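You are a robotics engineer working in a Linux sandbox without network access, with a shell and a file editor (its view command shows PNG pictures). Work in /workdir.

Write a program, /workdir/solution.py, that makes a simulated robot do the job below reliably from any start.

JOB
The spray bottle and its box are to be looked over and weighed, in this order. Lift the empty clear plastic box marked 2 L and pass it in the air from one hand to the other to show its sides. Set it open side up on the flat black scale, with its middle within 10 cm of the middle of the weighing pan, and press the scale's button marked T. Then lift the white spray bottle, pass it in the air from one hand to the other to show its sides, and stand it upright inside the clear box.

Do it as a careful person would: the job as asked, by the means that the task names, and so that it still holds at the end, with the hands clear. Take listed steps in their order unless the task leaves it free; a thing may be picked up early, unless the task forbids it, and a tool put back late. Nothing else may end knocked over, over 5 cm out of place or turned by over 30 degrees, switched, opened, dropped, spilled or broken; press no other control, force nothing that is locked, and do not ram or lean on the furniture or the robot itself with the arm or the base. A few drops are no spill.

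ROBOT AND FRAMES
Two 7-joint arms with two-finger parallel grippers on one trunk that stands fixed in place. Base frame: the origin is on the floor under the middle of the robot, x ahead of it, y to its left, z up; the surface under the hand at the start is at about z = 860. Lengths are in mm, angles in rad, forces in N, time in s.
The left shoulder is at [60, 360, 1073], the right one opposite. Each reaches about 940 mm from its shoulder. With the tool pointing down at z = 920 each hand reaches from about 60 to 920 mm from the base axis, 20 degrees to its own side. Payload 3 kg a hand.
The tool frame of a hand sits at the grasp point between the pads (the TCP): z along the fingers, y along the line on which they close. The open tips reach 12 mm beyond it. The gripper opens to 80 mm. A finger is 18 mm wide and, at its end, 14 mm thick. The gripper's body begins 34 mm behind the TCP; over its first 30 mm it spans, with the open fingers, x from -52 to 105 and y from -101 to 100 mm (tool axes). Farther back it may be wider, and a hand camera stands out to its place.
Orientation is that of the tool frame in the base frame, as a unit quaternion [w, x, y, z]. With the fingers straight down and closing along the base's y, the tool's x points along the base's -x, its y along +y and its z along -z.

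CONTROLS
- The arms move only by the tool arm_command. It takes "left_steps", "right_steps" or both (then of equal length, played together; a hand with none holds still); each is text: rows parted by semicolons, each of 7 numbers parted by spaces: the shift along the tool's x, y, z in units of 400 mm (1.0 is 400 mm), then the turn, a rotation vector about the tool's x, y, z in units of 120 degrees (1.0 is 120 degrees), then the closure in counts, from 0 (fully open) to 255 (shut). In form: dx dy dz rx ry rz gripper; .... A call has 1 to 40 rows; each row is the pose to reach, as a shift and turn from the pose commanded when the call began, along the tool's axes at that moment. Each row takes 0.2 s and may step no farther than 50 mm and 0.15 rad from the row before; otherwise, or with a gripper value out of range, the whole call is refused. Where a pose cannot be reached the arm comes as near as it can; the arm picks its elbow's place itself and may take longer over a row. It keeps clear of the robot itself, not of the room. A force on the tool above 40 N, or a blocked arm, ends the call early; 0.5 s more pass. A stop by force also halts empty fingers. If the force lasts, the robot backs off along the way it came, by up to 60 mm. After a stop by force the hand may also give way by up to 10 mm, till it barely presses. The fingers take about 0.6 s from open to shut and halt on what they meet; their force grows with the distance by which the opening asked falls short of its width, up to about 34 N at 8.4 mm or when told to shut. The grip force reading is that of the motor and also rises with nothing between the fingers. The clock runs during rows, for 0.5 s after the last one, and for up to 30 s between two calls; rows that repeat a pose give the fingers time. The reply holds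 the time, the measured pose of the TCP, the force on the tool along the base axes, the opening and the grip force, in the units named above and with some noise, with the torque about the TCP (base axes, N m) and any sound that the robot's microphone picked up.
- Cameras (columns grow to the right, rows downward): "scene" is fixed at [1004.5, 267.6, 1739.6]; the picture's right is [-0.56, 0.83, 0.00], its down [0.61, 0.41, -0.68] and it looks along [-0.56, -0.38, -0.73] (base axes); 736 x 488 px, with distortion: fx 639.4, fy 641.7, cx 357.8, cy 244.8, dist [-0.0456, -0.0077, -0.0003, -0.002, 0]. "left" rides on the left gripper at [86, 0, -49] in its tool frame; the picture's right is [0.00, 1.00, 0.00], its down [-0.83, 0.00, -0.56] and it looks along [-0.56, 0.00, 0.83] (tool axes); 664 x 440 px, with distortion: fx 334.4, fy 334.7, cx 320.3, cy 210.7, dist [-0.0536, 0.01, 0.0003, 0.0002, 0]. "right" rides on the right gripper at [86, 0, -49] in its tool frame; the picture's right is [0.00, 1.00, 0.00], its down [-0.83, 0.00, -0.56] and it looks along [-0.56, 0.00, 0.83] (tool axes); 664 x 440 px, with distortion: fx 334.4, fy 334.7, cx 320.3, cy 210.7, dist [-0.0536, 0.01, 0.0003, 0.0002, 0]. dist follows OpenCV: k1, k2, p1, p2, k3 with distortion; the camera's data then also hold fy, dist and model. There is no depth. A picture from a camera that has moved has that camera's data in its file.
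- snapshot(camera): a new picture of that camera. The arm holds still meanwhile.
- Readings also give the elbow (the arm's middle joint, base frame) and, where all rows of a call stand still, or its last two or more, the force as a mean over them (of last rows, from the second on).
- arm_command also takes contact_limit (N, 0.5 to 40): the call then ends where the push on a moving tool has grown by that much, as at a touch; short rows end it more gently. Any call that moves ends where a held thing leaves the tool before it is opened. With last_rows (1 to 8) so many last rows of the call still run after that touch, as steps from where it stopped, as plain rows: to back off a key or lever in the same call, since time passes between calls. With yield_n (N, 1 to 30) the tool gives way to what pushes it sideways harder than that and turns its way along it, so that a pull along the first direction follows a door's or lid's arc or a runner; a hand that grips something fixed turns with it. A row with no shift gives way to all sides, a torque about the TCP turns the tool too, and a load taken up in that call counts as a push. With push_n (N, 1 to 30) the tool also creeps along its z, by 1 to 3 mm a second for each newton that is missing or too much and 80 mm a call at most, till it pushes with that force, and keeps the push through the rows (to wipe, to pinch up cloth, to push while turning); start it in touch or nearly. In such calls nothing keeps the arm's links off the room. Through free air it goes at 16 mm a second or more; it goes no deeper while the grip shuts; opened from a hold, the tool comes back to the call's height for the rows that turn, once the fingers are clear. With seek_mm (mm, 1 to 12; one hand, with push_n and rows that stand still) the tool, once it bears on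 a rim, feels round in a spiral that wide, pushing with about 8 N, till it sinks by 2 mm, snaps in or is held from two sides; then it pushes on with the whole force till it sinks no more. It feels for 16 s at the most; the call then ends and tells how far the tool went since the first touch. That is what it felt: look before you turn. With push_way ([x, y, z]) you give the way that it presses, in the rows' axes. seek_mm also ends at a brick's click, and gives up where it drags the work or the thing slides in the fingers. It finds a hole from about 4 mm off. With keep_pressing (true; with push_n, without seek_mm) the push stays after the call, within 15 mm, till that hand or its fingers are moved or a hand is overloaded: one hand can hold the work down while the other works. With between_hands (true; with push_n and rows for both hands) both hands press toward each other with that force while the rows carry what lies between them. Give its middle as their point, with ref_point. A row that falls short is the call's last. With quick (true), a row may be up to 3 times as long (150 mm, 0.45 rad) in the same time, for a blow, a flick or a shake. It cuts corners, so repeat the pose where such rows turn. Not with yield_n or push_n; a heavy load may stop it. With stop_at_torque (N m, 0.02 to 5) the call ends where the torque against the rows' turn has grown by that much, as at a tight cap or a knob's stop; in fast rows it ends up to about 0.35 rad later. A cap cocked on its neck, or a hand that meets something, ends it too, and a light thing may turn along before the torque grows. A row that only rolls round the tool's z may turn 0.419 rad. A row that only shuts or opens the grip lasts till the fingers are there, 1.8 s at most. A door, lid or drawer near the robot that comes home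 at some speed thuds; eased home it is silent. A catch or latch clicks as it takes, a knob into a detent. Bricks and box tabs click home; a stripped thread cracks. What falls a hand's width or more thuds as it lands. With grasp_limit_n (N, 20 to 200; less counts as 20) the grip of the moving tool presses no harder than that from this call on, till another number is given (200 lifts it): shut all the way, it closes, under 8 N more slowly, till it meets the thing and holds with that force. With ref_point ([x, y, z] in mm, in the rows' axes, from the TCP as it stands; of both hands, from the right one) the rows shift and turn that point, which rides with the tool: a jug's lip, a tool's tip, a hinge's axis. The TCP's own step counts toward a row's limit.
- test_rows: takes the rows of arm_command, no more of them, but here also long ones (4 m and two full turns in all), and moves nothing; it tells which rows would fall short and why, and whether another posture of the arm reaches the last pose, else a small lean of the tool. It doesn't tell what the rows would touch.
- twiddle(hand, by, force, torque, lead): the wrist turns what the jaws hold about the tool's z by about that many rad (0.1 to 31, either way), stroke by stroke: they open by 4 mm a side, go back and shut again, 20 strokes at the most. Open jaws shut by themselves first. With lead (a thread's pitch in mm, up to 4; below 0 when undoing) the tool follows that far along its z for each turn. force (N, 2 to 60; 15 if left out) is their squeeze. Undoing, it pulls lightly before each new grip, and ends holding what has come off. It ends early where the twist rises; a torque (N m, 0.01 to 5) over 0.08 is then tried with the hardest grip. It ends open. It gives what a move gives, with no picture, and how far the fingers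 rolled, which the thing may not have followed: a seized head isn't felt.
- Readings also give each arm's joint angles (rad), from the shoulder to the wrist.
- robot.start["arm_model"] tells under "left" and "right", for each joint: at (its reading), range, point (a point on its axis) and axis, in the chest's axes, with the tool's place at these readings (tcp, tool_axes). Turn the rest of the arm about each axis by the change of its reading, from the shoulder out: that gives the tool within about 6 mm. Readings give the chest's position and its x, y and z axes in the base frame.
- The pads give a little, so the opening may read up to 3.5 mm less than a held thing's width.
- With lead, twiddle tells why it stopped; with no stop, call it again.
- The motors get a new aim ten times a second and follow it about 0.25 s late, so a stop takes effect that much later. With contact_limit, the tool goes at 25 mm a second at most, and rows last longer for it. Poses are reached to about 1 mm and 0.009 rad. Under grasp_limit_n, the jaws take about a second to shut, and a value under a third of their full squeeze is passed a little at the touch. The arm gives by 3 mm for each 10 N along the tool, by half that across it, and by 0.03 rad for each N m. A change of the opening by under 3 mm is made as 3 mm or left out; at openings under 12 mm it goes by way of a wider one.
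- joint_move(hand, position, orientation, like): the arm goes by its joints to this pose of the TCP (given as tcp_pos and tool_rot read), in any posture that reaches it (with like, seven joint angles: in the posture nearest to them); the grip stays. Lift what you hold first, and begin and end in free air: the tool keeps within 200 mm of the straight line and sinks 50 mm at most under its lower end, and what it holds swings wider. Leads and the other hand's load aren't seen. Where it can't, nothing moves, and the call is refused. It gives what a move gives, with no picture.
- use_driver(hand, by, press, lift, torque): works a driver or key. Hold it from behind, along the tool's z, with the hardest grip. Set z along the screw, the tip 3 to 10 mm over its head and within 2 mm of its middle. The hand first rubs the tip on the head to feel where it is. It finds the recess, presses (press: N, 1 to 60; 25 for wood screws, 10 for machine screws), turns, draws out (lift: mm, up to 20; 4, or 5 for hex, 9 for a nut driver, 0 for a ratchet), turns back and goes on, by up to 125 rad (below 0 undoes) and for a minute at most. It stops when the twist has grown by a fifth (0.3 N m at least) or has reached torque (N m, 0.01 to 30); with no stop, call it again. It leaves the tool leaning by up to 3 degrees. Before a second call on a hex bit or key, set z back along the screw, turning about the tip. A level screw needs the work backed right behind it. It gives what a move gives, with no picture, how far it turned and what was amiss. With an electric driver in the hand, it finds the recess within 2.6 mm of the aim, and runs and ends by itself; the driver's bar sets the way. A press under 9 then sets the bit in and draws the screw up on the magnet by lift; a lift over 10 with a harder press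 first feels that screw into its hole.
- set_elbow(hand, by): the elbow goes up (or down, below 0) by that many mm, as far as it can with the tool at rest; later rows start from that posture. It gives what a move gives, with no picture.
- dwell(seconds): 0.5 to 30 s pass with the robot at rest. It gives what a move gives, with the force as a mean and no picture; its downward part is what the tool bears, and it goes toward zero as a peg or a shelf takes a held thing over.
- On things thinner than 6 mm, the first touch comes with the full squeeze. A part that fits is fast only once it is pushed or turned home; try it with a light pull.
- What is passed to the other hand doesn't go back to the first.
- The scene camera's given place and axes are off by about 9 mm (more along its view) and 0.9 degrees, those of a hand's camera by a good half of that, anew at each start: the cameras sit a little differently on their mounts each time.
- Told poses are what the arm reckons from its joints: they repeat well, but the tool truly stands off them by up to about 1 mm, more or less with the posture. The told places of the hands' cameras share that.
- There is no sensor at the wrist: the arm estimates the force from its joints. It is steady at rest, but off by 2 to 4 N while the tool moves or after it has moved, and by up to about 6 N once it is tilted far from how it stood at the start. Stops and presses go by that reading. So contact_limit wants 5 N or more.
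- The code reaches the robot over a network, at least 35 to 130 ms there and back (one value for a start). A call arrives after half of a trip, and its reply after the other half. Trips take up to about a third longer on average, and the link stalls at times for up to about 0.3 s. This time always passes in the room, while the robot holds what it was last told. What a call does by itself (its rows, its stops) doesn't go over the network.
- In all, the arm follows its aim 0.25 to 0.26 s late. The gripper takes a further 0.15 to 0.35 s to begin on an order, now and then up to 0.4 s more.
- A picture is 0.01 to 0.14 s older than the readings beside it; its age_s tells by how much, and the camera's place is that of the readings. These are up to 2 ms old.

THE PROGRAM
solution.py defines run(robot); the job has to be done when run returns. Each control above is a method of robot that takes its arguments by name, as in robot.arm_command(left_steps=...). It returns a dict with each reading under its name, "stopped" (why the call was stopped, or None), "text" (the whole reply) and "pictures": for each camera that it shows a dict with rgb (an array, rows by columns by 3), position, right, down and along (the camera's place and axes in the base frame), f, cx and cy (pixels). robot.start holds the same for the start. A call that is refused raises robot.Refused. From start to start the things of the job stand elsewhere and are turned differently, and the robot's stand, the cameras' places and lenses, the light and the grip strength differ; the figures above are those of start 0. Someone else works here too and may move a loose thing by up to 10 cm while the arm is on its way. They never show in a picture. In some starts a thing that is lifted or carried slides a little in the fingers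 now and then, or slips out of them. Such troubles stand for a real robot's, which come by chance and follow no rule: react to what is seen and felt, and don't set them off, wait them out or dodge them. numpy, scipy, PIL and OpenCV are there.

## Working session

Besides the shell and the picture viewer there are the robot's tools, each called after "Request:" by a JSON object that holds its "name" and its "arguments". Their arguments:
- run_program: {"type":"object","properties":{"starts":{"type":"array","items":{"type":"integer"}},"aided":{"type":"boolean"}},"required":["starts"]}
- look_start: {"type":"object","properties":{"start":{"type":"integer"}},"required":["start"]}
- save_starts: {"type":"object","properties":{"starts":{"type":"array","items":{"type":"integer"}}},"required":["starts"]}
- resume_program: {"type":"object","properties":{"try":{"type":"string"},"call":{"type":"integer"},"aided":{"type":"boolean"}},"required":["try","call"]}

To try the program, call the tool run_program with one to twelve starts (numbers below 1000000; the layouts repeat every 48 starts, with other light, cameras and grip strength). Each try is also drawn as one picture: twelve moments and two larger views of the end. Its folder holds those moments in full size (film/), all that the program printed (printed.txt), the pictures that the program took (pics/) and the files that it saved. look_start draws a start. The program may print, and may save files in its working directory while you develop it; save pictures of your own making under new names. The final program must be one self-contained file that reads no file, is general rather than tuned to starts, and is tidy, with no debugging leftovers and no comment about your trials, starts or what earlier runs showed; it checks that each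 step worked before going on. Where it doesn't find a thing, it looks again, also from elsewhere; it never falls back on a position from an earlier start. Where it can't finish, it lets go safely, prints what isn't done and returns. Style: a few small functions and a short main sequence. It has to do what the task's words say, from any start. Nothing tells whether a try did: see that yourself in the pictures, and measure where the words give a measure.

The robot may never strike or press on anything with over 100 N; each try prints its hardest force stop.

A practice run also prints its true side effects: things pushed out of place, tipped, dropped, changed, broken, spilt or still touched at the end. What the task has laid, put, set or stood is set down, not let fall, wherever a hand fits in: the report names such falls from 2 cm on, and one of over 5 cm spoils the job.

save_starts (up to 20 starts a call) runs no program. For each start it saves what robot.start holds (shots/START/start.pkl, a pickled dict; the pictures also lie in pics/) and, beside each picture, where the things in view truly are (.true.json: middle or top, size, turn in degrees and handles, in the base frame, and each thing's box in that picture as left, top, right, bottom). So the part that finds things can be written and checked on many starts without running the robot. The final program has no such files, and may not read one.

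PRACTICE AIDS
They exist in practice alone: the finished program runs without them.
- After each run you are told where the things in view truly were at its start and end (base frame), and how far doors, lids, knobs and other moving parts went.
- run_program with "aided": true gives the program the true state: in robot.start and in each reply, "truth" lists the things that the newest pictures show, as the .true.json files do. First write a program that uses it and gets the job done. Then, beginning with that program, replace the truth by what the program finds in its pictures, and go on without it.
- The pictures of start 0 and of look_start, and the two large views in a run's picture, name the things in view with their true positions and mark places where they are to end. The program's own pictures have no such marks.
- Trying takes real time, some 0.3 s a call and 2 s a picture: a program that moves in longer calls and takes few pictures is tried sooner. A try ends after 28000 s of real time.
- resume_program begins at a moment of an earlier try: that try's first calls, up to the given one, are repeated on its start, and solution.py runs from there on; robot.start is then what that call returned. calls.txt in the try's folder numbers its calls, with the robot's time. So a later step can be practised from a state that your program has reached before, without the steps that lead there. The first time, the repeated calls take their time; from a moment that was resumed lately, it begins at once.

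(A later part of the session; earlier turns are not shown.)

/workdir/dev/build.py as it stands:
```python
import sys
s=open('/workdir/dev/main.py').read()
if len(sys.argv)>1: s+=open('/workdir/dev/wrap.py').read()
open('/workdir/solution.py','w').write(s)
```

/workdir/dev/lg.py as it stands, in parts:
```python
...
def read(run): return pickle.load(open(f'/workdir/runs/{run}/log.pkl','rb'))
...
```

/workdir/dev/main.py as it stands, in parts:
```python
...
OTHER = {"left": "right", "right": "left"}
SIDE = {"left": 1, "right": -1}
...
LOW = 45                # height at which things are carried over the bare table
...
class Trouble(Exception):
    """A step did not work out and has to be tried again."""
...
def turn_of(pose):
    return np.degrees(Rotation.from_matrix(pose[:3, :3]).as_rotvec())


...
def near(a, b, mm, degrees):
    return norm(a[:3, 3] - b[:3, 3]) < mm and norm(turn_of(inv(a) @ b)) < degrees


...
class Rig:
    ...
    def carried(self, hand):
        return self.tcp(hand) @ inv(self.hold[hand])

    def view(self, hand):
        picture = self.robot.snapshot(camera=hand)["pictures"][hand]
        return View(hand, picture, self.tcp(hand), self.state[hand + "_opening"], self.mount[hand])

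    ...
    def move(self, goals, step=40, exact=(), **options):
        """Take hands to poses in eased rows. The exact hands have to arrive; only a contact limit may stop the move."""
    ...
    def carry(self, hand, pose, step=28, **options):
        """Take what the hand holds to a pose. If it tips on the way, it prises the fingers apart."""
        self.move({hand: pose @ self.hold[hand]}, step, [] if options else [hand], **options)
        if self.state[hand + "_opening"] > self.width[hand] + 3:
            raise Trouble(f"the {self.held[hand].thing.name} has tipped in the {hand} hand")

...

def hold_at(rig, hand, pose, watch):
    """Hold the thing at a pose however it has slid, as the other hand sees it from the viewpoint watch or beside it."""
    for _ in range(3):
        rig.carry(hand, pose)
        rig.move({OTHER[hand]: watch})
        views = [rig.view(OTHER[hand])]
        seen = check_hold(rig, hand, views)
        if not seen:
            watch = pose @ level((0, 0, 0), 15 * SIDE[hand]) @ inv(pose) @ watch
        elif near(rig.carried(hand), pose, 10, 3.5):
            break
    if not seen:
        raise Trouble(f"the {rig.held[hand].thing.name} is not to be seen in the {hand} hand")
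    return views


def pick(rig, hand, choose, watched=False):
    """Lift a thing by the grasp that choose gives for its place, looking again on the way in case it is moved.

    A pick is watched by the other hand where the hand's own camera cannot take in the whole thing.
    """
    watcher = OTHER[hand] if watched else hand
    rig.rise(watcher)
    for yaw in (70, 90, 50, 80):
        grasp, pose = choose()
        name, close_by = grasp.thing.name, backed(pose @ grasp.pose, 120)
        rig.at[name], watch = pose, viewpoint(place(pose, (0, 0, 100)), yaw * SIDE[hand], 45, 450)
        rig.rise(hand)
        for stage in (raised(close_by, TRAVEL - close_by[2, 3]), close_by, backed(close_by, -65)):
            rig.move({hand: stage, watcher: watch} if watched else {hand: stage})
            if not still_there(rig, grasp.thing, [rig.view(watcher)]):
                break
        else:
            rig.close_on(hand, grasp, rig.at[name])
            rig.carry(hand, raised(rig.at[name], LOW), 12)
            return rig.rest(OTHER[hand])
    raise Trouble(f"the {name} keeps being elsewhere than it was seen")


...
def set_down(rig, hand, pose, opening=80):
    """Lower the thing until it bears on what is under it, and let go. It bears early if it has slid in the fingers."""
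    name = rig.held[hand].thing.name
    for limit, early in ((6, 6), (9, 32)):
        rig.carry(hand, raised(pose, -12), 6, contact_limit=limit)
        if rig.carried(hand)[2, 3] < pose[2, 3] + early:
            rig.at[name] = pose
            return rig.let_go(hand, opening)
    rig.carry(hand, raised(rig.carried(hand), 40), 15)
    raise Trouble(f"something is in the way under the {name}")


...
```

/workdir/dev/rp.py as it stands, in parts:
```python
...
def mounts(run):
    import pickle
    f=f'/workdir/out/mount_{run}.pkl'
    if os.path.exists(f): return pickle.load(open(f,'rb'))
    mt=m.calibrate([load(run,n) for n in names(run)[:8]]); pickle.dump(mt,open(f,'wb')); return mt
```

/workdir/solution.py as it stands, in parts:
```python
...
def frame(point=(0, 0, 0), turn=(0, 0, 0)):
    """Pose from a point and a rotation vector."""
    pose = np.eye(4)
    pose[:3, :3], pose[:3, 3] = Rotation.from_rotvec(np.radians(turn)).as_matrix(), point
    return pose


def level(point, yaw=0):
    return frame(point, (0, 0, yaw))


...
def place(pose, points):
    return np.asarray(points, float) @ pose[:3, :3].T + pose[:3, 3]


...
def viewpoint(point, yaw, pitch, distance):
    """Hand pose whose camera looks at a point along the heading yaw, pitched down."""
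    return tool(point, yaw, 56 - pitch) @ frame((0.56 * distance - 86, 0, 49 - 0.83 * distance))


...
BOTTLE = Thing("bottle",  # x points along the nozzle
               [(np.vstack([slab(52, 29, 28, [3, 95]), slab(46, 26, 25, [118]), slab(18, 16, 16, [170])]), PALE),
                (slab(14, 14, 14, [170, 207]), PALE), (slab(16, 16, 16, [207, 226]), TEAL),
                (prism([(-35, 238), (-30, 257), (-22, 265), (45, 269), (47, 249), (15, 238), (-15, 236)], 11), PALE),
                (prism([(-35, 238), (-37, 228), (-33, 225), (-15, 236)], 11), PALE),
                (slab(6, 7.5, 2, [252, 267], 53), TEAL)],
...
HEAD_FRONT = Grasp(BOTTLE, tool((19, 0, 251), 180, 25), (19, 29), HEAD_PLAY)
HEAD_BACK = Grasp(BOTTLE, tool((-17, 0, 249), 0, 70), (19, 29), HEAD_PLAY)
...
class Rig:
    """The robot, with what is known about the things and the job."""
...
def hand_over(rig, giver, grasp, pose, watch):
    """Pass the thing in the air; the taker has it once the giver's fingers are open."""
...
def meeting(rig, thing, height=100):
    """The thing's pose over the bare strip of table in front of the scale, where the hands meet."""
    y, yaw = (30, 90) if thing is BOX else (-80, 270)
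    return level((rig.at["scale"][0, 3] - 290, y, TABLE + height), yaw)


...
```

View /workdir/out/a.png

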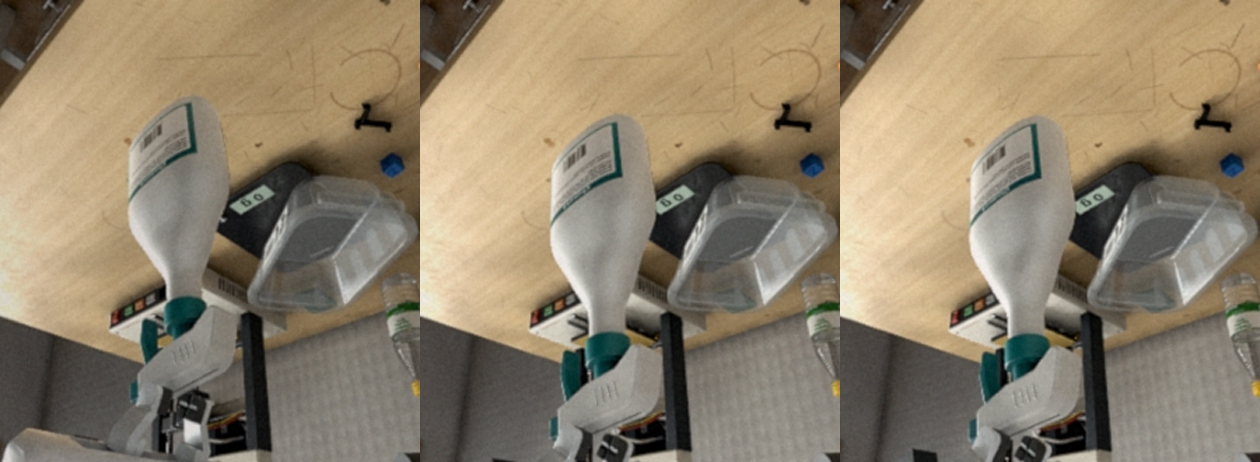

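```bash
cd /workdir; cat dev/probe93.py | head -50; python3 - <<'E'
import sys; sys.path.insert(0,'/workdir/dev')
from rp import *
mt=mounts('036_start226')
print({h:np.round(np.r_[mt[h][:3,3],m.turn_of(mt[h])],2).tolist() for h in mt})
E
```

```text
def run(robot):
    s=Rig(robot)
    s.mount={'left':frame((5.3,2.6,-10.2),(0.1,-0.2,-0.2)),'right':frame((-2.4,-4.3,-2.8),(0.2,-0.1,-0.1))}
    box=level((425,104,860),103)
    s.at={'scale':level((733.5,-100.5,860),0),'box':box}
    g=Grasp(BOX,GRIP,(1.2,30),WALL_PLAY)
    def show():
        t=[t for t in robot.snapshot(camera='scene')['truth'] if 'box' in t['name']]
        print('BOX',[(x['centre'],x['tilt']) for x in t])
    try:
        s.move({'left':backed(box@GRIP,55)})
        s.close_on('left',g,box); s.width['left']=99
        s.carry('left',raised(box,LOW),12)
        s.rest('right')
        s.lift('left',100)
        s.carry('left',meeting(s,BOX))
        robot.dwell(seconds=4); show()
        for k in range(3):
            s.carry('left',frame((0,150,0))@meeting(s,BOX)); s.carry('left',meeting(s,BOX)); show()
    except Trouble as e: print(e)
{'left': [2.15, 3.03, 8.36, -0.18, 0.22, -0.05], 'right': [0.18, 2.33, 4.36, 0.31, 0.09, -0.06]}
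```

```bash
cd /workdir; cat > dev/probe226.py <<'E'

# ======== dev probe: go on from 036_start226, call 81
_init0=Rig.__init__
def _init(s,robot):
    _init0(s,robot)
    s.mount={'left':frame((2.15,3.03,8.36),(-0.18,0.22,-0.05)),'right':frame((0.18,2.33,4.36),(0.31,0.09,-0.06))}
    s.at={'scale':level((783,-150,860),0),'box':level((787,-116,878),126),'bottle':level((523,-550,860),250)}
    s.aside={'right':level((523,-550,860),250),'left':frame((0,300,0))@meeting(s,BOTTLE,0)}
    s.held['right'],s.hold['right'],s.width['right'],s.closure['right']=HEAD_FRONT,HEAD_FRONT.pose,23.9,255
    s.done={survey,clear_way,pass_box,set_box,press_tare}
Rig.__init__=_init
_pb0=pass_bottle
def pass_bottle(rig):
    """pass the bottle from the right hand to the left"""
    if _ST.get('begun'): return _pb0(rig)
    _ST['begun']=1; pose=meeting(rig,BOTTLE)
    hand_over(rig,'right',HEAD_BACK,pose,viewpoint(place(pose,(0,0,160)),-45,30,370))
JOB=JOB[:5]+(pass_bottle,)+JOB[6:]
_chk0=check_hold
def check_hold(rig,hand,views):
    try: return _chk0(rig,hand,views)
    finally:
        d=inv(rig.held[hand].pose)@rig.hold[hand]; print('HOLD',np.round(rig.hold[hand][:3,3],1),'off %.1f mm'%norm(d[:3,3]),np.round(turn_of(d),1))
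E
python3 dev/build.py dev; cat dev/probe226.py >> solution.py
```

```text
(no output)
```

Request:
{"name": "resume_program", "arguments": {"try": "036_start226", "call": 81, "aided": true}}

```text
start 226: the program ran to its end; ended at 258 s after 51 calls; force stops 0; side effects: spray is still touched; picture: runs/037_start226/film.png
truly, at the start (base frame, mm): finished parts box middle [472.0, 138.0, 901.0], turned -63.0 degrees; bench scale pan top [783.0, -150.0, 878.0], turned -90.0 degrees; bench scale tare button middle [679.0, -205.0, 879.0], slid to -0.0 (shut 0.0, open 2.0); spray bottle middle [425.0, -212.0, 995.0], turned -82.0 degrees; tray top [472.0, 138.0, 864.0], turned -63.0 degrees; spray bottle trigger middle [420.0, -175.0, 1085.0], turned to -0.0 degrees (shut 0.0, open 20.0); thick printed peg middle [655.0, 105.0, 875.0], turned -90.0 degrees; printed peg middle [670.0, 155.0, 875.0], turned -90.0 degrees; printed hook middle [681.0, 34.0, 864.0], turned -140.0 degrees; printed hook middle [751.0, 121.0, 864.0], turned -65.0 degrees; index card middle [680.0, 285.0, 861.0], turned -94.0 degrees; printed test cube middle [760.0, 15.0, 870.0], turned -75.0 degrees; printed base plate middle [785.0, 265.0, 866.0], turned -86.0 degrees; print head middle [891.0, -451.0, 1080.0], slid to 90.0 (shut 0.0, open 100.0); filament scrap middle [683.0, -278.0, 861.0], turned -60.0 degrees; printer file button middle [752.0, -444.0, 889.0], slid to -0.0 (shut 0.0, open 2.0)
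truly, at the end (base frame, mm): finished parts box middle [787.0, -116.0, 919.0], turned -54.0 degrees; bench scale pan top [783.0, -150.0, 878.0], turned -90.0 degrees; bench scale tare button middle [679.0, -205.0, 879.0], slid to -0.0 (shut 0.0, open 2.0); spray bottle middle [517.0, -563.0, 1038.0], turned 71.0 degrees; tray top [787.0, -116.0, 882.0], turned -54.0 degrees; spray bottle trigger middle [508.0, -591.0, 1131.0], turned to -0.0 degrees (shut 0.0, open 20.0); printer power switch middle [751.0, -548.0, 888.0], turned to -11.0 degrees (shut -11.0, open 11.0); printer print button middle [752.0, -508.0, 889.0], slid to -0.0 (shut 0.0, open 2.0); printer heat button middle [752.0, -476.0, 889.0], slid to -0.0 (shut 0.0, open 2.0); printer file button middle [752.0, -444.0, 889.0], slid to -0.0 (shut 0.0, open 2.0); print head middle [891.0, -451.0, 1080.0], slid to 90.0 (shut 0.0, open 100.0); print bed middle [870.0, -450.0, 933.0], slid to 0.0 (shut -32.0, open 32.0)
truly, parts that move: bench scale tare button slides from 0 (shut) to 2 (open) mm: -0 at the start, -0 to 2 on the way, -0 at the end; spray bottle trigger turns from 0 (shut) to 20 (open) degrees: -0 at the start, -0 to -0 on the way, -0 at the end; print head slides from 0 (shut) to 100 (open) mm: 90 at the start, 90 to 90 on the way, 90 at the end; printer file button slides from 0 (shut) to 2 (open) mm: -0 at the start, -0 to -0 on the way, -0 at the end; printer heat button slides from 0 (shut) to 2 (open) mm: -0 at the start, -0 to -0 on the way, -0 at the end; printer print button slides from 0 (shut) to 2 (open) mm: -0 at the start, -0 to -0 on the way, -0 at the end; printer spool turns from 0 (shut) to 360 (open) degrees: -0 at the start, -0 to -0 on the way, -0 at the end; printer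 power switch turns from -11 (shut) to 11 (open) degrees: -11 at the start, -11 to -11 on the way, -11 at the end
```

```bash
cd /workdir; head -42 runs/037_start226/printed.txt | cut -c1-190
```

```text
  r 173.8 [ 494  -99 1211] e1/0.5 Fz -9.5 op 23.6 q 0.7 -0.3 -0.2 2.1 0.4 1.2 -1.2  
  l 175.4 [ 336   77 1299] e0/0.3 Fz -0.8 op 80.0 q 0.4 -0.8 0.3 2.3 0.3 1.2 -0.2  
FIT v0 bottle (493 -82 960 y-90 t0.4) -> (492 -111 930 y-90 t6.2) q0.59/0.59 true [493.0, -100.0, 1063.0] y90.0 t6 ERR [-0.3  0.5  1.9]
FIT v0 bottle (493 -82 960 y-90 t0.4) -> (493 -112 930 y-90 t6.4) q0.59/0.59 true [493.0, -100.0, 1063.0] y90.0 t6 ERR [ 0.2 -0.1  1.1]
FIT v0 bottle (493 -82 960 y-90 t0.4) -> (491 -111 931 y-90 t6.7) q0.59/0.59 true [493.0, -100.0, 1063.0] y90.0 t6 ERR [-1.3  1.5  2.4]
HOLD [ 19.    0.5 280. ] off 29.0 mm [ 0.1 -5.8 -0.1]
  r 177.6 [ 494  -98 1240] e1/0.5 Fz -9.1 op 23.6 q 0.7 -0.3 -0.2 2.1 0.4 1.2 -1.3  
FIT v1 bottle (494 -81 960 y-90 t0.4) -> (494 -100 959 y-90 t4.4) q0.60/0.60 true [494.0, -93.0, 1093.0] y90.0 t4 ERR [-0.7  0.1  0.9]
FIT v1 bottle (494 -81 960 y-90 t0.4) -> (494 -101 959 y-90 t4.8) q0.59/0.59 true [494.0, -93.0, 1093.0] y90.0 t4 ERR [-0.7 -0.4  0.8]
FIT v1 bottle (494 -81 960 y-90 t0.4) -> (494 -100 959 y-90 t4.4) q0.58/0.58 true [494.0, -93.0, 1093.0] y90.0 t4 ERR [-0.7  0.2  0.8]
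HOLD [ 20.4   0.6 280.6] off 29.7 mm [ 0.1 -9.8 -0.2]
  r 179.5 [ 494 -100 1240] e1/0.6 Fz -9.8 op 23.6 q 0.7 -0.3 -0.3 2.1 0.5 1.2 -1.3  
FIT v2 bottle (493 -82 959 y-90 t0.6) -> (492 -101 959 y-90 t4.5) q0.60/0.60 true [493.0, -94.0, 1092.0] y90.0 t4 ERR [-0.2  0.5  1.4]
FIT v2 bottle (493 -82 959 y-90 t0.6) -> (492 -101 958 y-90 t4.7) q0.59/0.59 true [493.0, -94.0, 1092.0] y90.0 t4 ERR [-0.1  0.4  1.3]
FIT v2 bottle (493 -82 959 y-90 t0.6) -> (491 -100 959 y-90 t4.3) q0.59/0.59 true [493.0, -94.0, 1092.0] y90.0 t4 ERR [-0.6  0.8  1.4]
HOLD [ 21.4   0.6 280.8] off 29.9 mm [  0.1 -13.8  -0.2]
Trouble while trying to pass the bottle from the right hand to the left: the bottle hangs askew in the right hand
  l 182.8 [ 440  370 1300] e1/0.3 Fz -0.6 op 80.0 q -0.1 -0.5 0.0 2.0 0.0 1.7 -0.0  
  r 184.4 [ 494 -100 1241] e0/0.0 Fz -9.4 op 23.6 q 0.7 -0.3 -0.3 2.1 0.5 1.1 -1.3  
  r 189.2 [ 518 -568 1251] e4/0.4 Fz -9.1 op 23.6 q 0.4 -0.2 -0.9 1.8 0.3 1.5 -1.7  
  r 191.6 [ 516 -568 1156] e0/0.3 Fz -8.5 op 23.6 q 0.4 -0.2 -0.9 2.0 0.3 1.3 -1.8  
  r 193.2 [ 516 -567 1147] e48/0.3 Fz -8.2 op 23.6 q 0.4 -0.2 -0.9 2.1 0.3 1.3 -1.8 6 stopped in row 5 (right hand): TOUCH
  r 194.5 [ 516 -568 1147] e48/0.3 Fz -8.0 op 23.6 q 0.4 -0.2 -0.9 2.1 0.3 1.3 -1.8 9 stopped in row 4 (right hand): TOUCH
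  r 196.5 [ 517 -567 1187] e1/0.5 Fz -10.8 op 23.6 q 0.4 -0.3 -0.9 2.0 0.2 1.4 -1.7  
Trouble while trying to pass the bottle from the right hand to the left: something is in the way under the bottle
  r 198.2 [ 517 -567 1187] e0/0.0 Fz -10.8 op 23.6 q 0.4 -0.3 -0.9 2.0 0.2 1.4 -1.7  
  r 199.8 [ 516 -568 1187] e0/0.4 Fz -10.0 op 23.6 q 0.4 -0.2 -0.9 2.0 0.2 1.4 -1.8  
  r 201.6 [ 517 -568 1156] e1/0.4 Fz -9.0 op 23.6 q 0.4 -0.2 -0.9 2.0 0.3 1.3 -1.8  
  r 203.2 [ 517 -567 1147] e48/0.4 Fz -7.4 op 23.6 q 0.4 -0.2 -0.9 2.1 0.3 1.3 -1.8 6 stopped in row 5 (right hand): TOUCH
  r 204.5 [ 517 -568 1146] e47/0.4 Fz -7.7 op 23.6 q 0.4 -0.2 -0.9 2.1 0.3 1.3 -1.8 9 stopped in row 3 (right hand): TOUCH
  r 206.5 [ 517 -567 1186] e0/0.0 Fz -10.2 op 23.6 q 0.4 -0.2 -0.9 2.0 0.3 1.4 -1.8  
Trouble while trying to pass the bottle from the right hand to the left: something is in the way under the bottle
  r 208.1 [ 516 -568 1186] e1/0.2 Fz -8.9 op 23.6 q 0.4 -0.2 -0.9 2.0 0.2 1.4 -1.7  
  r 209.9 [ 516 -568 1156] e0/0.2 Fz -8.6 op 23.6 q 0.4 -0.2 -0.9 2.0 0.3 1.3 -1.8  
  r 211.5 [ 517 -568 1147] e48/0.2 Fz -8.3 op 23.6 q 0.4 -0.2 -0.9 2.1 0.3 1.3 -1.8 6 stopped in row 5 (right hand): TOUCH
  r 212.8 [ 516 -568 1146] e47/0.2 Fz -7.9 op 23.6 q 0.4 -0.2 -0.9 2.1 0.3 1.3 -1.8 9 stopped in row 3 (right hand): TOUCH
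  r 214.8 [ 516 -568 1186] e1/0.0 Fz -10.1 op 23.6 q 0.4 -0.2 -0.9 2.0 0.3 1.4 -1.7  
Trouble while trying to pass the bottle from the right hand to the left: something is in the way under the bottle
  r 216.7 [ 517 -568 1155] e1/0.2 Fz -8.3 op 23.6 q 0.4 -0.2 -0.9 2.0 0.3 1.3 -1.8  
  r 218.3 [ 517 -568 1146] e47/0.1 Fz -7.3 op 23.6 q 0.4 -0.2 -0.9 2.1 0.3 1.3 -1.8 6 stopped in row 5 (right hand): TOUCH
  r 219.6 [ 517 -568 1146] e47/0.2 Fz -7.7 op 23.6 q 0.4 -0.2 -0.9 2.1 0.3 1.3 -1.8 9 stopped in row 3 (right hand): TOUCH
  r 221.6 [ 517 -567 1186] e1/0.0 Fz -9.8 op 23.6 q 0.4 -0.2 -0.9 2.0 0.3 1.4 -1.8  
```

```bash
cd /workdir; python3 - <<'E'
p='/workdir/dev/main.py'
s=open(p).read()
a="        elif near(rig.carried(hand), pose, 10, 3.5):\n"
b="        elif near(rig.carried(hand), pose, 30, 7):  # a thing held by its very edge swings back from finer corrections\n"
assert a in s; s=s.replace(a,b)
a="for limit, early in ((6, 6), (9, 32)):"
assert a in s; s=s.replace(a,"for limit, early in ((6, 6), (9, LOW)):")
open(p,'w').write(s)
E
awk 'length>120' dev/main.py
python3 dev/build.py dev; cat dev/probe226.py >> solution.py
```

```text
(no output)
```

Request:
{"name": "resume_program", "arguments": {"try": "036_start226", "call": 81, "aided": true}}

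```text
start 226: the program ran to its end; ended at 228 s after 27 calls; force stops 0; side effects: none; picture: runs/038_start226/film.png
truly, at the start (base frame, mm): finished parts box middle [472.0, 138.0, 901.0], turned -63.0 degrees; bench scale pan top [783.0, -150.0, 878.0], turned -90.0 degrees; bench scale tare button middle [679.0, -205.0, 879.0], slid to -0.0 (shut 0.0, open 2.0); spray bottle middle [425.0, -212.0, 995.0], turned -82.0 degrees; tray top [472.0, 138.0, 864.0], turned -63.0 degrees; spray bottle trigger middle [420.0, -175.0, 1085.0], turned to -0.0 degrees (shut 0.0, open 20.0); thick printed peg middle [655.0, 105.0, 875.0], turned -90.0 degrees; printed peg middle [670.0, 155.0, 875.0], turned -90.0 degrees; printed hook middle [681.0, 34.0, 864.0], turned -140.0 degrees; printed hook middle [751.0, 121.0, 864.0], turned -65.0 degrees; index card middle [680.0, 285.0, 861.0], turned -94.0 degrees; printed test cube middle [760.0, 15.0, 870.0], turned -75.0 degrees; printed base plate middle [785.0, 265.0, 866.0], turned -86.0 degrees; print head middle [891.0, -451.0, 1080.0], slid to 90.0 (shut 0.0, open 100.0); filament scrap middle [683.0, -278.0, 861.0], turned -60.0 degrees; printer file button middle [752.0, -444.0, 889.0], slid to -0.0 (shut 0.0, open 2.0)
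truly, at the end (base frame, mm): finished parts box middle [787.0, -116.0, 919.0], turned -54.0 degrees; bench scale pan top [783.0, -150.0, 878.0], turned -90.0 degrees; bench scale tare button middle [679.0, -205.0, 879.0], slid to -0.0 (shut 0.0, open 2.0); spray bottle middle [775.0, -100.0, 1017.0], turned 135.0 degrees; tray top [787.0, -116.0, 882.0], turned -54.0 degrees
truly, parts that move: bench scale tare button slides from 0 (shut) to 2 (open) mm: -0 at the start, -0 to -0 on the way, -0 at the end; spray bottle trigger turns from 0 (shut) to 20 (open) degrees: -0 at the start, -0 to -0 on the way, -0 at the end; print head slides from 0 (shut) to 100 (open) mm: 90 at the start, 90 to 90 on the way, 90 at the end; printer file button slides from 0 (shut) to 2 (open) mm: -0 at the start, -0 to -0 on the way, -0 at the end; printer spool turns from 0 (shut) to 360 (open) degrees: -0 at the start, -0 to -0 on the way, -0 at the end
```

```bash
cd /workdir; grep -E 'HOLD|Trouble|Done|STEP|TOUCH' runs/038_start226/printed.txt | cut -c1-150; python3 dev/build.py dev; sed "s/    hand_over(rig,'right',HEAD_BACK.*/    raise Trouble('injected')/" dev/probe226.py >> solution.py; tail -12 solution.py | head -6
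```

```text
HOLD [ 18.9   0.5 279.9] off 29.0 mm [ 0.1 -5.8 -0. ]
HOLD [ 20.5   0.5 280.7] off 29.7 mm [ 0.1 -9.8 -0.1]
STEP stand_bottle
HOLD [-17.1   0.  248.8] off 0.2 mm [ 0.  -0.4 -0.1]
HOLD [-16.4  -0.4 249.9] off 1.1 mm [ 0.1  0.6 -0.3]
  l 213.0 [ 763  -86 1132] e12/0.6 Fz -6.8 op 24.0 q 1.0 0.6 -0.5 1.4 1.9 0.3 -1.7 6 stopped in row 10 (left hand): TOUCH
STEP check_end
Done: the bottle stands in the tared box on the scale.
_pb0=pass_bottle
def pass_bottle(rig):
    """pass the bottle from the right hand to the left"""
    if _ST.get('begun'): return _pb0(rig)
    _ST['begun']=1; pose=meeting(rig,BOTTLE)
    raise Trouble('injected')
```

Request:
{"name": "resume_program", "arguments": {"try": "036_start226", "call": 81, "aided": true}}

```text
start 226: the program ran to its end; ended at 379 s after 137 calls; force stops 0; side effects: spray tipped; spray was dropped, not set down; picture: runs/039_start226/film.png
truly, at the start (base frame, mm): finished parts box middle [472.0, 138.0, 901.0], turned -63.0 degrees; bench scale pan top [783.0, -150.0, 878.0], turned -90.0 degrees; bench scale tare button middle [679.0, -205.0, 879.0], slid to -0.0 (shut 0.0, open 2.0); spray bottle middle [425.0, -212.0, 995.0], turned -82.0 degrees; tray top [472.0, 138.0, 864.0], turned -63.0 degrees; spray bottle trigger middle [420.0, -175.0, 1085.0], turned to -0.0 degrees (shut 0.0, open 20.0); thick printed peg middle [655.0, 105.0, 875.0], turned -90.0 degrees; printed peg middle [670.0, 155.0, 875.0], turned -90.0 degrees; printed hook middle [681.0, 34.0, 864.0], turned -140.0 degrees; printed hook middle [751.0, 121.0, 864.0], turned -65.0 degrees; index card middle [680.0, 285.0, 861.0], turned -94.0 degrees; printed test cube middle [760.0, 15.0, 870.0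], turned -75.0 degrees; printed base plate middle [785.0, 265.0, 866.0], turned -86.0 degrees; print head middle [891.0, -451.0, 1080.0], slid to 90.0 (shut 0.0, open 100.0); filament scrap middle [683.0, -278.0, 861.0], turned -60.0 degrees; printer file button middle [752.0, -444.0, 889.0], slid to -0.0 (shut 0.0, open 2.0)
truly, at the end (base frame, mm): finished parts box middle [787.0, -116.0, 919.0], turned -54.0 degrees; bench scale pan top [783.0, -150.0, 878.0], turned -90.0 degrees; bench scale tare button middle [679.0, -205.0, 879.0], slid to -0.0 (shut 0.0, open 2.0); spray bottle middle [394.0, -396.0, 887.0], turned 160.0 degrees; tray top [787.0, -116.0, 882.0], turned -54.0 degrees; spray bottle trigger middle [397.0, -494.0, 885.0], turned to -0.0 degrees (shut 0.0, open 20.0)
truly, parts that move: bench scale tare button slides from 0 (shut) to 2 (open) mm: -0 at the start, -0 to -0 on the way, -0 at the end; spray bottle trigger turns from 0 (shut) to 20 (open) degrees: -0 at the start, -0 to -0 on the way, -0 at the end; print head slides from 0 (shut) to 100 (open) mm: 90 at the start, 90 to 90 on the way, 90 at the end; printer file button slides from 0 (shut) to 2 (open) mm: -0 at the start, -0 to -0 on the way, -0 at the end; printer spool turns from 0 (shut) to 360 (open) degrees: -0 at the start, -0 to -0 on the way, -0 at the end
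```

```bash
cd /workdir; head -24 runs/039_start226/printed.txt | cut -c1-210; grep -E 'Trouble|Not done|Could' runs/039_start226/printed.txt | cut -c1-150
```

```text
Trouble while trying to pass the bottle from the right hand to the left: injected
  l 175.2 [ 440  370 1300] e1/0.4 Fz 1.0 op 80.0 q -0.1 -0.5 0.0 2.0 0.0 1.7 -0.0  
  r 177.1 [ 501 -233 1212] e335/14.1 Fz -1.4 op 0.0 q 0.6 -0.4 -0.4 2.2 0.3 1.2 -1.3  stopped in row 7 (right hand): the held thing left the tool
Trouble while trying to pass the bottle from the right hand to the left: the bottle slipped out of the right hand
  r 179.3 [ 501 -233 1212] e0/0.2 Fz -1.6 op 80.0 q 0.6 -0.4 -0.4 2.2 0.3 1.2 -1.3  
  r 181.7 [ 497 -280 1322] e1/0.2 Fz -0.8 op 80.0 q 0.6 -0.4 -0.4 1.9 0.3 1.5 -1.3  
  r 185.8 [ 440 -370 1300] e0/0.3 Fz -1.0 op 80.0 q 0.1 -0.5 -0.1 2.0 -0.0 1.7 0.0  
  r 188.0 [ 482 -218 1320] e0/0.4 Fz -1.2 op 80.0 q 0.2 -0.0 0.1 1.4 0.0 2.1 0.1  
DETECT v0 bottle None ['0.22/0.22', '0.21/0.21', '0.17/0.17', '0.21/0.21', '0.19/0.19', '0.20/0.20', '0.20/0.20', '0.22/0.22'] true [394.0, -396.0, 887.0] y160.0 t91
  l 191.8 [ 479  330 1260] e1/0.6 Fz 0.5 op 80.0 q 0.1 -0.3 0.0 1.9 -0.1 1.7 -0.7  
  r 191.8 [ 480 -330 1260] e0/0.4 Fz -0.1 op 80.0 q 0.2 -0.3 -0.1 1.9 -0.2 1.7 -0.7  
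  l 194.9 [ 469  230 1309] e1/0.4 Fz -1.3 op 80.0 q 0.1 -0.1 0.2 1.6 0.1 2.0 0.3  
  r 194.9 [ 470 -231 1310] e1/0.3 Fz -1.4 op 80.0 q 0.2 -0.1 0.1 1.6 0.1 2.0 0.3  
  l 198.1 [ 519  210 1229] e1/0.4 Fz 1.3 op 80.0 q 0.0 -0.2 0.2 1.8 0.2 1.6 1.0  
  r 198.1 [ 520 -210 1230] e0/0.3 Fz 0.0 op 80.0 q 0.1 -0.2 0.1 1.8 0.2 1.6 1.0  
DETECT v6 bottle None ['0.11/0.16', '0.06/0.18', '0.11/0.19', '0.09/0.19', '0.14/0.18', '0.12/0.20', '0.14/0.16', '0.11/0.27'] true [394.0, -396.0, 887.0] y160.0 t91
  l 204.5 [ 560  480 1329] e1/0.3 Fz 1.4 op 80.0 q -0.1 0.1 -0.0 1.2 -0.1 2.0 -0.6  
  r 204.5 [ 561 -481 1330] e1/0.2 Fz -0.8 op 80.0 q -0.1 0.1 -0.1 1.2 -0.1 2.0 -0.6  
  l 207.7 [ 599  180 1339] e1/0.5 Fz -0.4 op 80.0 q 0.2 0.3 0.2 1.0 -0.1 2.0 -0.2  
  r 207.7 [ 600 -180 1340] e1/0.4 Fz -0.4 op 80.0 q 0.2 0.3 0.1 1.0 -0.0 2.0 -0.2  
  l 210.8 [ 400  260 1360] e1/0.3 Fz -0.4 op 80.0 q 0.1 -0.2 0.1 1.6 0.2 2.2 0.5  
  r 210.8 [ 400 -261 1360] e1/0.3 Fz -0.7 op 80.0 q 0.1 -0.2 0.0 1.6 0.2 2.2 0.5  
DETECT v12 bottle None ['0.10/0.16', '0.10/0.17', '0.07/0.09', '0.07/0.14', '0.10/0.15', '0.11/0.14', '0.12/0.19', '0.15/0.23'] true [394.0, -396.0, 887.0] y160.0 t91
Trouble while trying to pass the bottle from the right hand to the left: the bottle is not to be seen standing anywhere
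Trouble while trying to pass the bottle from the right hand to the left: injected
Trouble while trying to pass the bottle from the right hand to the left: the bottle slipped out of the right hand
Trouble while trying to pass the bottle from the right hand to the left: the bottle is not to be seen standing anywhere
Trouble while trying to pass the bottle from the right hand to the left: the bottle is not to be seen standing anywhere
Trouble while trying to pass the bottle from the right hand to the left: the bottle is not to be seen standing anywhere
Trouble while trying to pass the bottle from the right hand to the left: the bottle is not to be seen standing anywhere
Trouble while trying to pass the bottle from the right hand to the left: the bottle is not to be seen standing anywhere
Trouble while trying to pass the bottle from the right hand to the left: the bottle is not to be seen standing anywhere
Not done: pass the bottle from the right hand to the left; stand the bottle in the box; see the bottle upright in the box, with the hands clear
```

View /workdir/runs/039_start226/film.png

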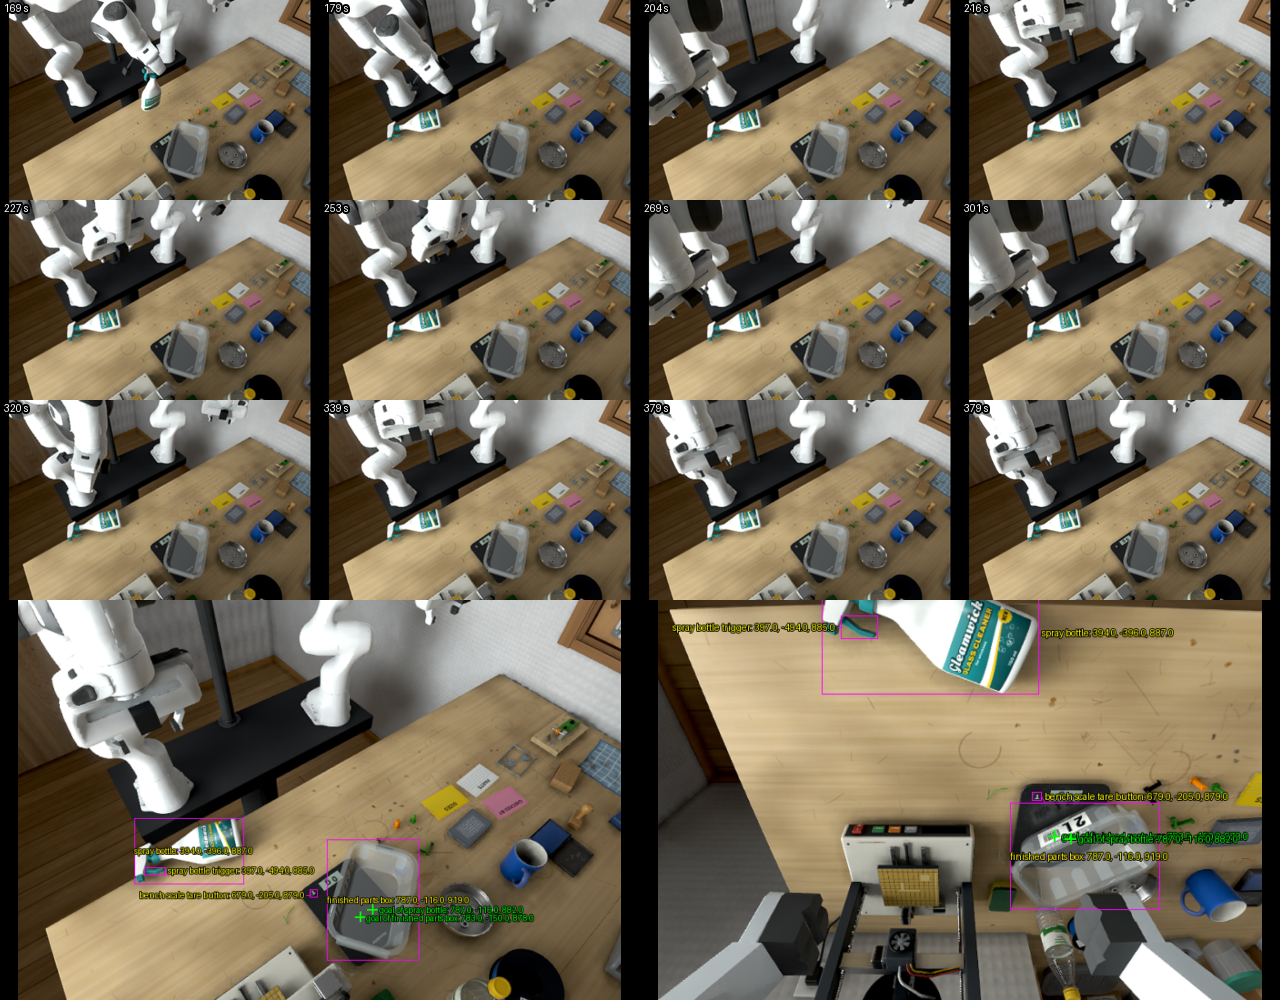

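```bash
cd /workdir; python3 - <<'E'
p='/workdir/dev/main.py'
s=open(p).read()
i=s.index("def hold_at("); j=s.index("def pick(")
s=s[:i]+'''def hold_at(rig, hand, pose, watch):
    """Take the thing to a pose and have the other hand see how it sits, from the viewpoint watch or beside it."""
    rig.carry(hand, pose)
    for turn in (0, 15, 30):
        rig.move({OTHER[hand]: pose @ level((0, 0, 0), turn * SIDE[hand]) @ inv(pose) @ watch})
        views = [rig.view(OTHER[hand])]
        if check_hold(rig, hand, views):
            return views
    raise Trouble(f"the {rig.held[hand].thing.name} is not to be seen in the {hand} hand")


'''+s[j:]
open(p,'w').write(s)
E
diff dev/main_v8.py dev/main.py
python3 dev/build.py dev; cat dev/probe226.py >> solution.py
```

```text
563,566c563,566
<     """Hold the thing at a pose however it has slid, as the other hand sees it from the viewpoint watch or beside it."""
<     for _ in range(3):
<         rig.carry(hand, pose)
<         rig.move({OTHER[hand]: watch})
---
>     """Take the thing to a pose and have the other hand see how it sits, from the viewpoint watch or beside it."""
>     rig.carry(hand, pose)
>     for turn in (0, 15, 30):
>         rig.move({OTHER[hand]: pose @ level((0, 0, 0), turn * SIDE[hand]) @ inv(pose) @ watch})
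568,575c568,570
<         seen = check_hold(rig, hand, views)
<         if not seen:
<             watch = pose @ level((0, 0, 0), 15 * SIDE[hand]) @ inv(pose) @ watch
<         elif near(rig.carried(hand), pose, 10, 3.5):
<             break
<     if not seen:
<         raise Trouble(f"the {rig.held[hand].thing.name} is not to be seen in the {hand} hand")
<     return views
---
>         if check_hold(rig, hand, views):
>             return views
>     raise Trouble(f"the {rig.held[hand].thing.name} is not to be seen in the {hand} hand")
614c609
<     for limit, early in ((6, 6), (9, 32)):
---
>     for limit, early in ((6, 6), (9, LOW)):
```

Request:
{"name": "resume_program", "arguments": {"try": "036_start226", "call": 81, "aided": true}}

```text
start 226: the program ran to its end; ended at 225 s after 24 calls; force stops 0; side effects: none; picture: runs/040_start226/film.png
truly, at the start (base frame, mm): finished parts box middle [472.0, 138.0, 901.0], turned -63.0 degrees; bench scale pan top [783.0, -150.0, 878.0], turned -90.0 degrees; bench scale tare button middle [679.0, -205.0, 879.0], slid to -0.0 (shut 0.0, open 2.0); spray bottle middle [425.0, -212.0, 995.0], turned -82.0 degrees; tray top [472.0, 138.0, 864.0], turned -63.0 degrees; spray bottle trigger middle [420.0, -175.0, 1085.0], turned to -0.0 degrees (shut 0.0, open 20.0); thick printed peg middle [655.0, 105.0, 875.0], turned -90.0 degrees; printed peg middle [670.0, 155.0, 875.0], turned -90.0 degrees; printed hook middle [681.0, 34.0, 864.0], turned -140.0 degrees; printed hook middle [751.0, 121.0, 864.0], turned -65.0 degrees; index card middle [680.0, 285.0, 861.0], turned -94.0 degrees; printed test cube middle [760.0, 15.0, 870.0], turned -75.0 degrees; printed base plate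 middle [785.0, 265.0, 866.0], turned -86.0 degrees; print head middle [891.0, -451.0, 1080.0], slid to 90.0 (shut 0.0, open 100.0); filament scrap middle [683.0, -278.0, 861.0], turned -60.0 degrees; printer file button middle [752.0, -444.0, 889.0], slid to -0.0 (shut 0.0, open 2.0)
truly, at the end (base frame, mm): finished parts box middle [787.0, -116.0, 919.0], turned -54.0 degrees; bench scale pan top [783.0, -150.0, 878.0], turned -90.0 degrees; bench scale tare button middle [679.0, -205.0, 879.0], slid to -0.0 (shut 0.0, open 2.0); spray bottle middle [773.0, -101.0, 1017.0], turned 134.0 degrees; tray top [787.0, -116.0, 882.0], turned -54.0 degrees
truly, parts that move: bench scale tare button slides from 0 (shut) to 2 (open) mm: -0 at the start, -0 to -0 on the way, -0 at the end; spray bottle trigger turns from 0 (shut) to 20 (open) degrees: -0 at the start, -0 to -0 on the way, -0 at the end; print head slides from 0 (shut) to 100 (open) mm: 90 at the start, 90 to 90 on the way, 90 at the end; printer file button slides from 0 (shut) to 2 (open) mm: -0 at the start, -0 to -0 on the way, -0 at the end; printer spool turns from 0 (shut) to 360 (open) degrees: -0 at the start, -0 to -0 on the way, -0 at the end
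```

```bash
cd /workdir; head -26 runs/040_start226/printed.txt | cut -c1-170; python3 dev/build.py dev; sed "s/    hand_over(rig,'right',HEAD_BACK.*/    raise Trouble('injected')/" dev/probe226.py >> solution.py
```

```text
  r 173.8 [ 494  -99 1211] e1/0.5 Fz -9.5 op 23.6 q 0.7 -0.3 -0.2 2.1 0.4 1.2 -1.2  
  l 175.4 [ 336   77 1299] e0/0.3 Fz -0.8 op 80.0 q 0.4 -0.8 0.3 2.3 0.3 1.2 -0.2  
FIT v0 bottle (493 -82 960 y-90 t0.4) -> (492 -110 930 y-90 t6.2) q0.60/0.60 true [493.0, -100.0, 1063.0] y90.0 t6 ERR [-0.3  0.6  1.9]
FIT v0 bottle (493 -82 960 y-90 t0.4) -> (493 -111 930 y-90 t6.2) q0.59/0.59 true [493.0, -100.0, 1063.0] y90.0 t6 ERR [0.2 0.  1.3]
FIT v0 bottle (493 -82 960 y-90 t0.4) -> (492 -110 931 y-90 t6.5) q0.59/0.59 true [493.0, -100.0, 1063.0] y90.0 t6 ERR [-1.2  1.8  2.5]
HOLD [ 18.9   0.5 279.9] off 29.0 mm [ 0.1 -5.8 -0. ]
  l 179.2 [ 493   21 1197] e1/0.2 Fz -1.6 op 80.0 q 1.2 -0.3 -0.7 2.3 1.4 0.9 -2.0  
  l 183.5 [ 492  -67 1175] e1/0.1 Fz -1.7 op 80.0 q 1.2 -0.1 -0.6 2.2 1.6 0.9 -2.1 14 
  l 185.9 [ 493  -67 1175] e1/0.2 Fz -1.7 op 24.0 q 1.2 -0.1 -0.6 2.2 1.6 0.9 -2.1  
  r 187.9 [ 494 -100 1211] e1/0.3 Fz -1.2 op 79.6 q 0.7 -0.3 -0.2 2.1 0.4 1.2 -1.2  
STEP stand_bottle
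  r 190.3 [ 494 -145 1321] e1/0.3 Fz -1.9 op 79.6 q 0.7 -0.3 -0.3 1.8 0.3 1.4 -1.2  
  r 194.3 [ 441 -369 1302] e2/0.4 Fz -0.7 op 79.6 q 0.2 -0.5 -0.1 2.0 -0.1 1.7 0.0  
  l 196.5 [ 493  -67 1245] e1/0.0 Fz -10.3 op 24.0 q 1.2 -0.2 -0.6 2.1 1.5 0.8 -1.9  
  l 198.8 [ 493   37 1248] e1/0.2 Fz -8.0 op 24.0 q 1.1 -0.4 -0.6 2.3 1.2 0.9 -1.8  
  r 201.7 [ 648 -270 1293] e2/0.3 Fz -1.7 op 79.6 q 0.3 0.0 -0.2 1.5 0.2 1.4 -0.7  
FIT v1 box (787 -116 878 y126 t0.0) -> (787 -115 878 y126 t0.0) q0.70/0.70 true [787.0, -116.0, 919.0] y-54.0 t0 ERR [-0.4  0.7 -0. ]
  l 205.4 [ 763  -86 1244] e2/0.4 Fz -10.9 op 24.0 q 1.1 0.6 -0.7 1.3 1.5 0.4 -1.3  
FIT v2 bottle (774 -99 995 y-46 t0.1) -> (773 -97 994 y-46 t0.3) q0.65/0.65 true [776.0, -100.0, 1129.0] y134.0 t1 ERR [ 0.2 -0.2  0.2]
FIT v2 bottle (774 -99 995 y-46 t0.1) -> (773 -97 994 y-46 t0.3) q0.64/0.64 true [776.0, -100.0, 1129.0] y134.0 t1 ERR [ 0.2 -0.2  0.2]
FIT v2 bottle (774 -99 995 y-46 t0.1) -> (773 -97 994 y-46 t0.4) q0.64/0.64 true [776.0, -100.0, 1129.0] y134.0 t1 ERR [0.3 0.  0.2]
HOLD [-1.610e+01  1.000e-01  2.495e+02] off 1.0 mm [ 0.  -0.2 -0.1]
FIT v2 box (787 -115 878 y126 t0.0) -> (787 -115 878 y125 t0.0) q0.61/0.61 true [787.0, -116.0, 919.0] y-54.0 t0 ERR [-0.1  1.2 -0. ]
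  l 208.2 [ 764  -88 1159] e2/0.4 Fz -9.8 op 24.0 q 1.0 0.6 -0.6 1.4 1.8 0.4 -1.6  
FIT v3 bottle (774 -98 910 y-46 t0.3) -> (777 -100 909 y-46 t0.5) q0.66/0.66 true [777.0, -101.0, 1044.0] y134.0 t1 ERR [ 1.2 -0.5 -0.1]
FIT v3 bottle (774 -98 910 y-46 t0.3) -> (777 -99 909 y-46 t0.4) q0.66/0.66 true [777.0, -101.0, 1044.0] y134.0 t1 ERR [ 1.1 -0.3  0. ]
```

Request:
{"name": "resume_program", "arguments": {"try": "036_start226", "call": 90, "aided": true}}

```text
start 226: the program ran to its end; ended at 398 s after 136 calls; force stops 0; side effects: spray tipped; spray was dropped, not set down; picture: runs/041_start226/film.png
truly, at the start (base frame, mm): finished parts box middle [472.0, 138.0, 901.0], turned -63.0 degrees; bench scale pan top [783.0, -150.0, 878.0], turned -90.0 degrees; bench scale tare button middle [679.0, -205.0, 879.0], slid to -0.0 (shut 0.0, open 2.0); spray bottle middle [425.0, -212.0, 995.0], turned -82.0 degrees; tray top [472.0, 138.0, 864.0], turned -63.0 degrees; spray bottle trigger middle [420.0, -175.0, 1085.0], turned to -0.0 degrees (shut 0.0, open 20.0); thick printed peg middle [655.0, 105.0, 875.0], turned -90.0 degrees; printed peg middle [670.0, 155.0, 875.0], turned -90.0 degrees; printed hook middle [681.0, 34.0, 864.0], turned -140.0 degrees; printed hook middle [751.0, 121.0, 864.0], turned -65.0 degrees; index card middle [680.0, 285.0, 861.0], turned -94.0 degrees; printed test cube middle [760.0, 15.0, 870.0], turned -75.0 degrees; printed base plate middle [785.0, 265.0, 866.0], turned -86.0 degrees; print head middle [891.0, -451.0, 1080.0], slid to 90.0 (shut 0.0, open 100.0); filament scrap middle [683.0, -278.0, 861.0], turned -60.0 degrees; printer file button middle [752.0, -444.0, 889.0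], slid to -0.0 (shut 0.0, open 2.0)
truly, at the end (base frame, mm): finished parts box middle [787.0, -116.0, 919.0], turned -54.0 degrees; bench scale pan top [783.0, -150.0, 878.0], turned -90.0 degrees; bench scale tare button middle [679.0, -205.0, 879.0], slid to -0.0 (shut 0.0, open 2.0); spray bottle middle [496.0, -329.0, 913.0], turned 90.0 degrees; tray top [787.0, -116.0, 882.0], turned -54.0 degrees; spray bottle trigger middle [496.0, -420.0, 878.0], turned to -0.0 degrees (shut 0.0, open 20.0)
truly, parts that move: bench scale tare button slides from 0 (shut) to 2 (open) mm: -0 at the start, -0 to -0 on the way, -0 at the end; spray bottle trigger turns from 0 (shut) to 20 (open) degrees: -0 at the start, -0 to -0 on the way, -0 at the end; print head slides from 0 (shut) to 100 (open) mm: 90 at the start, 90 to 90 on the way, 90 at the end; printer file button slides from 0 (shut) to 2 (open) mm: -0 at the start, -0 to -0 on the way, -0 at the end; printer power switch turns from -11 (shut) to 11 (open) degrees: -11 at the start, -11 to -11 on the way, -11 at the end; print bed slides from -32 (shut) to 32 (open) mm: 0 at the start, 0 to 0 on the way, 0 at the end; printer spool turns from 0 (shut) to 360 (open) degrees: -0 at the start, -0 to -0 on the way, -0 at the end
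```

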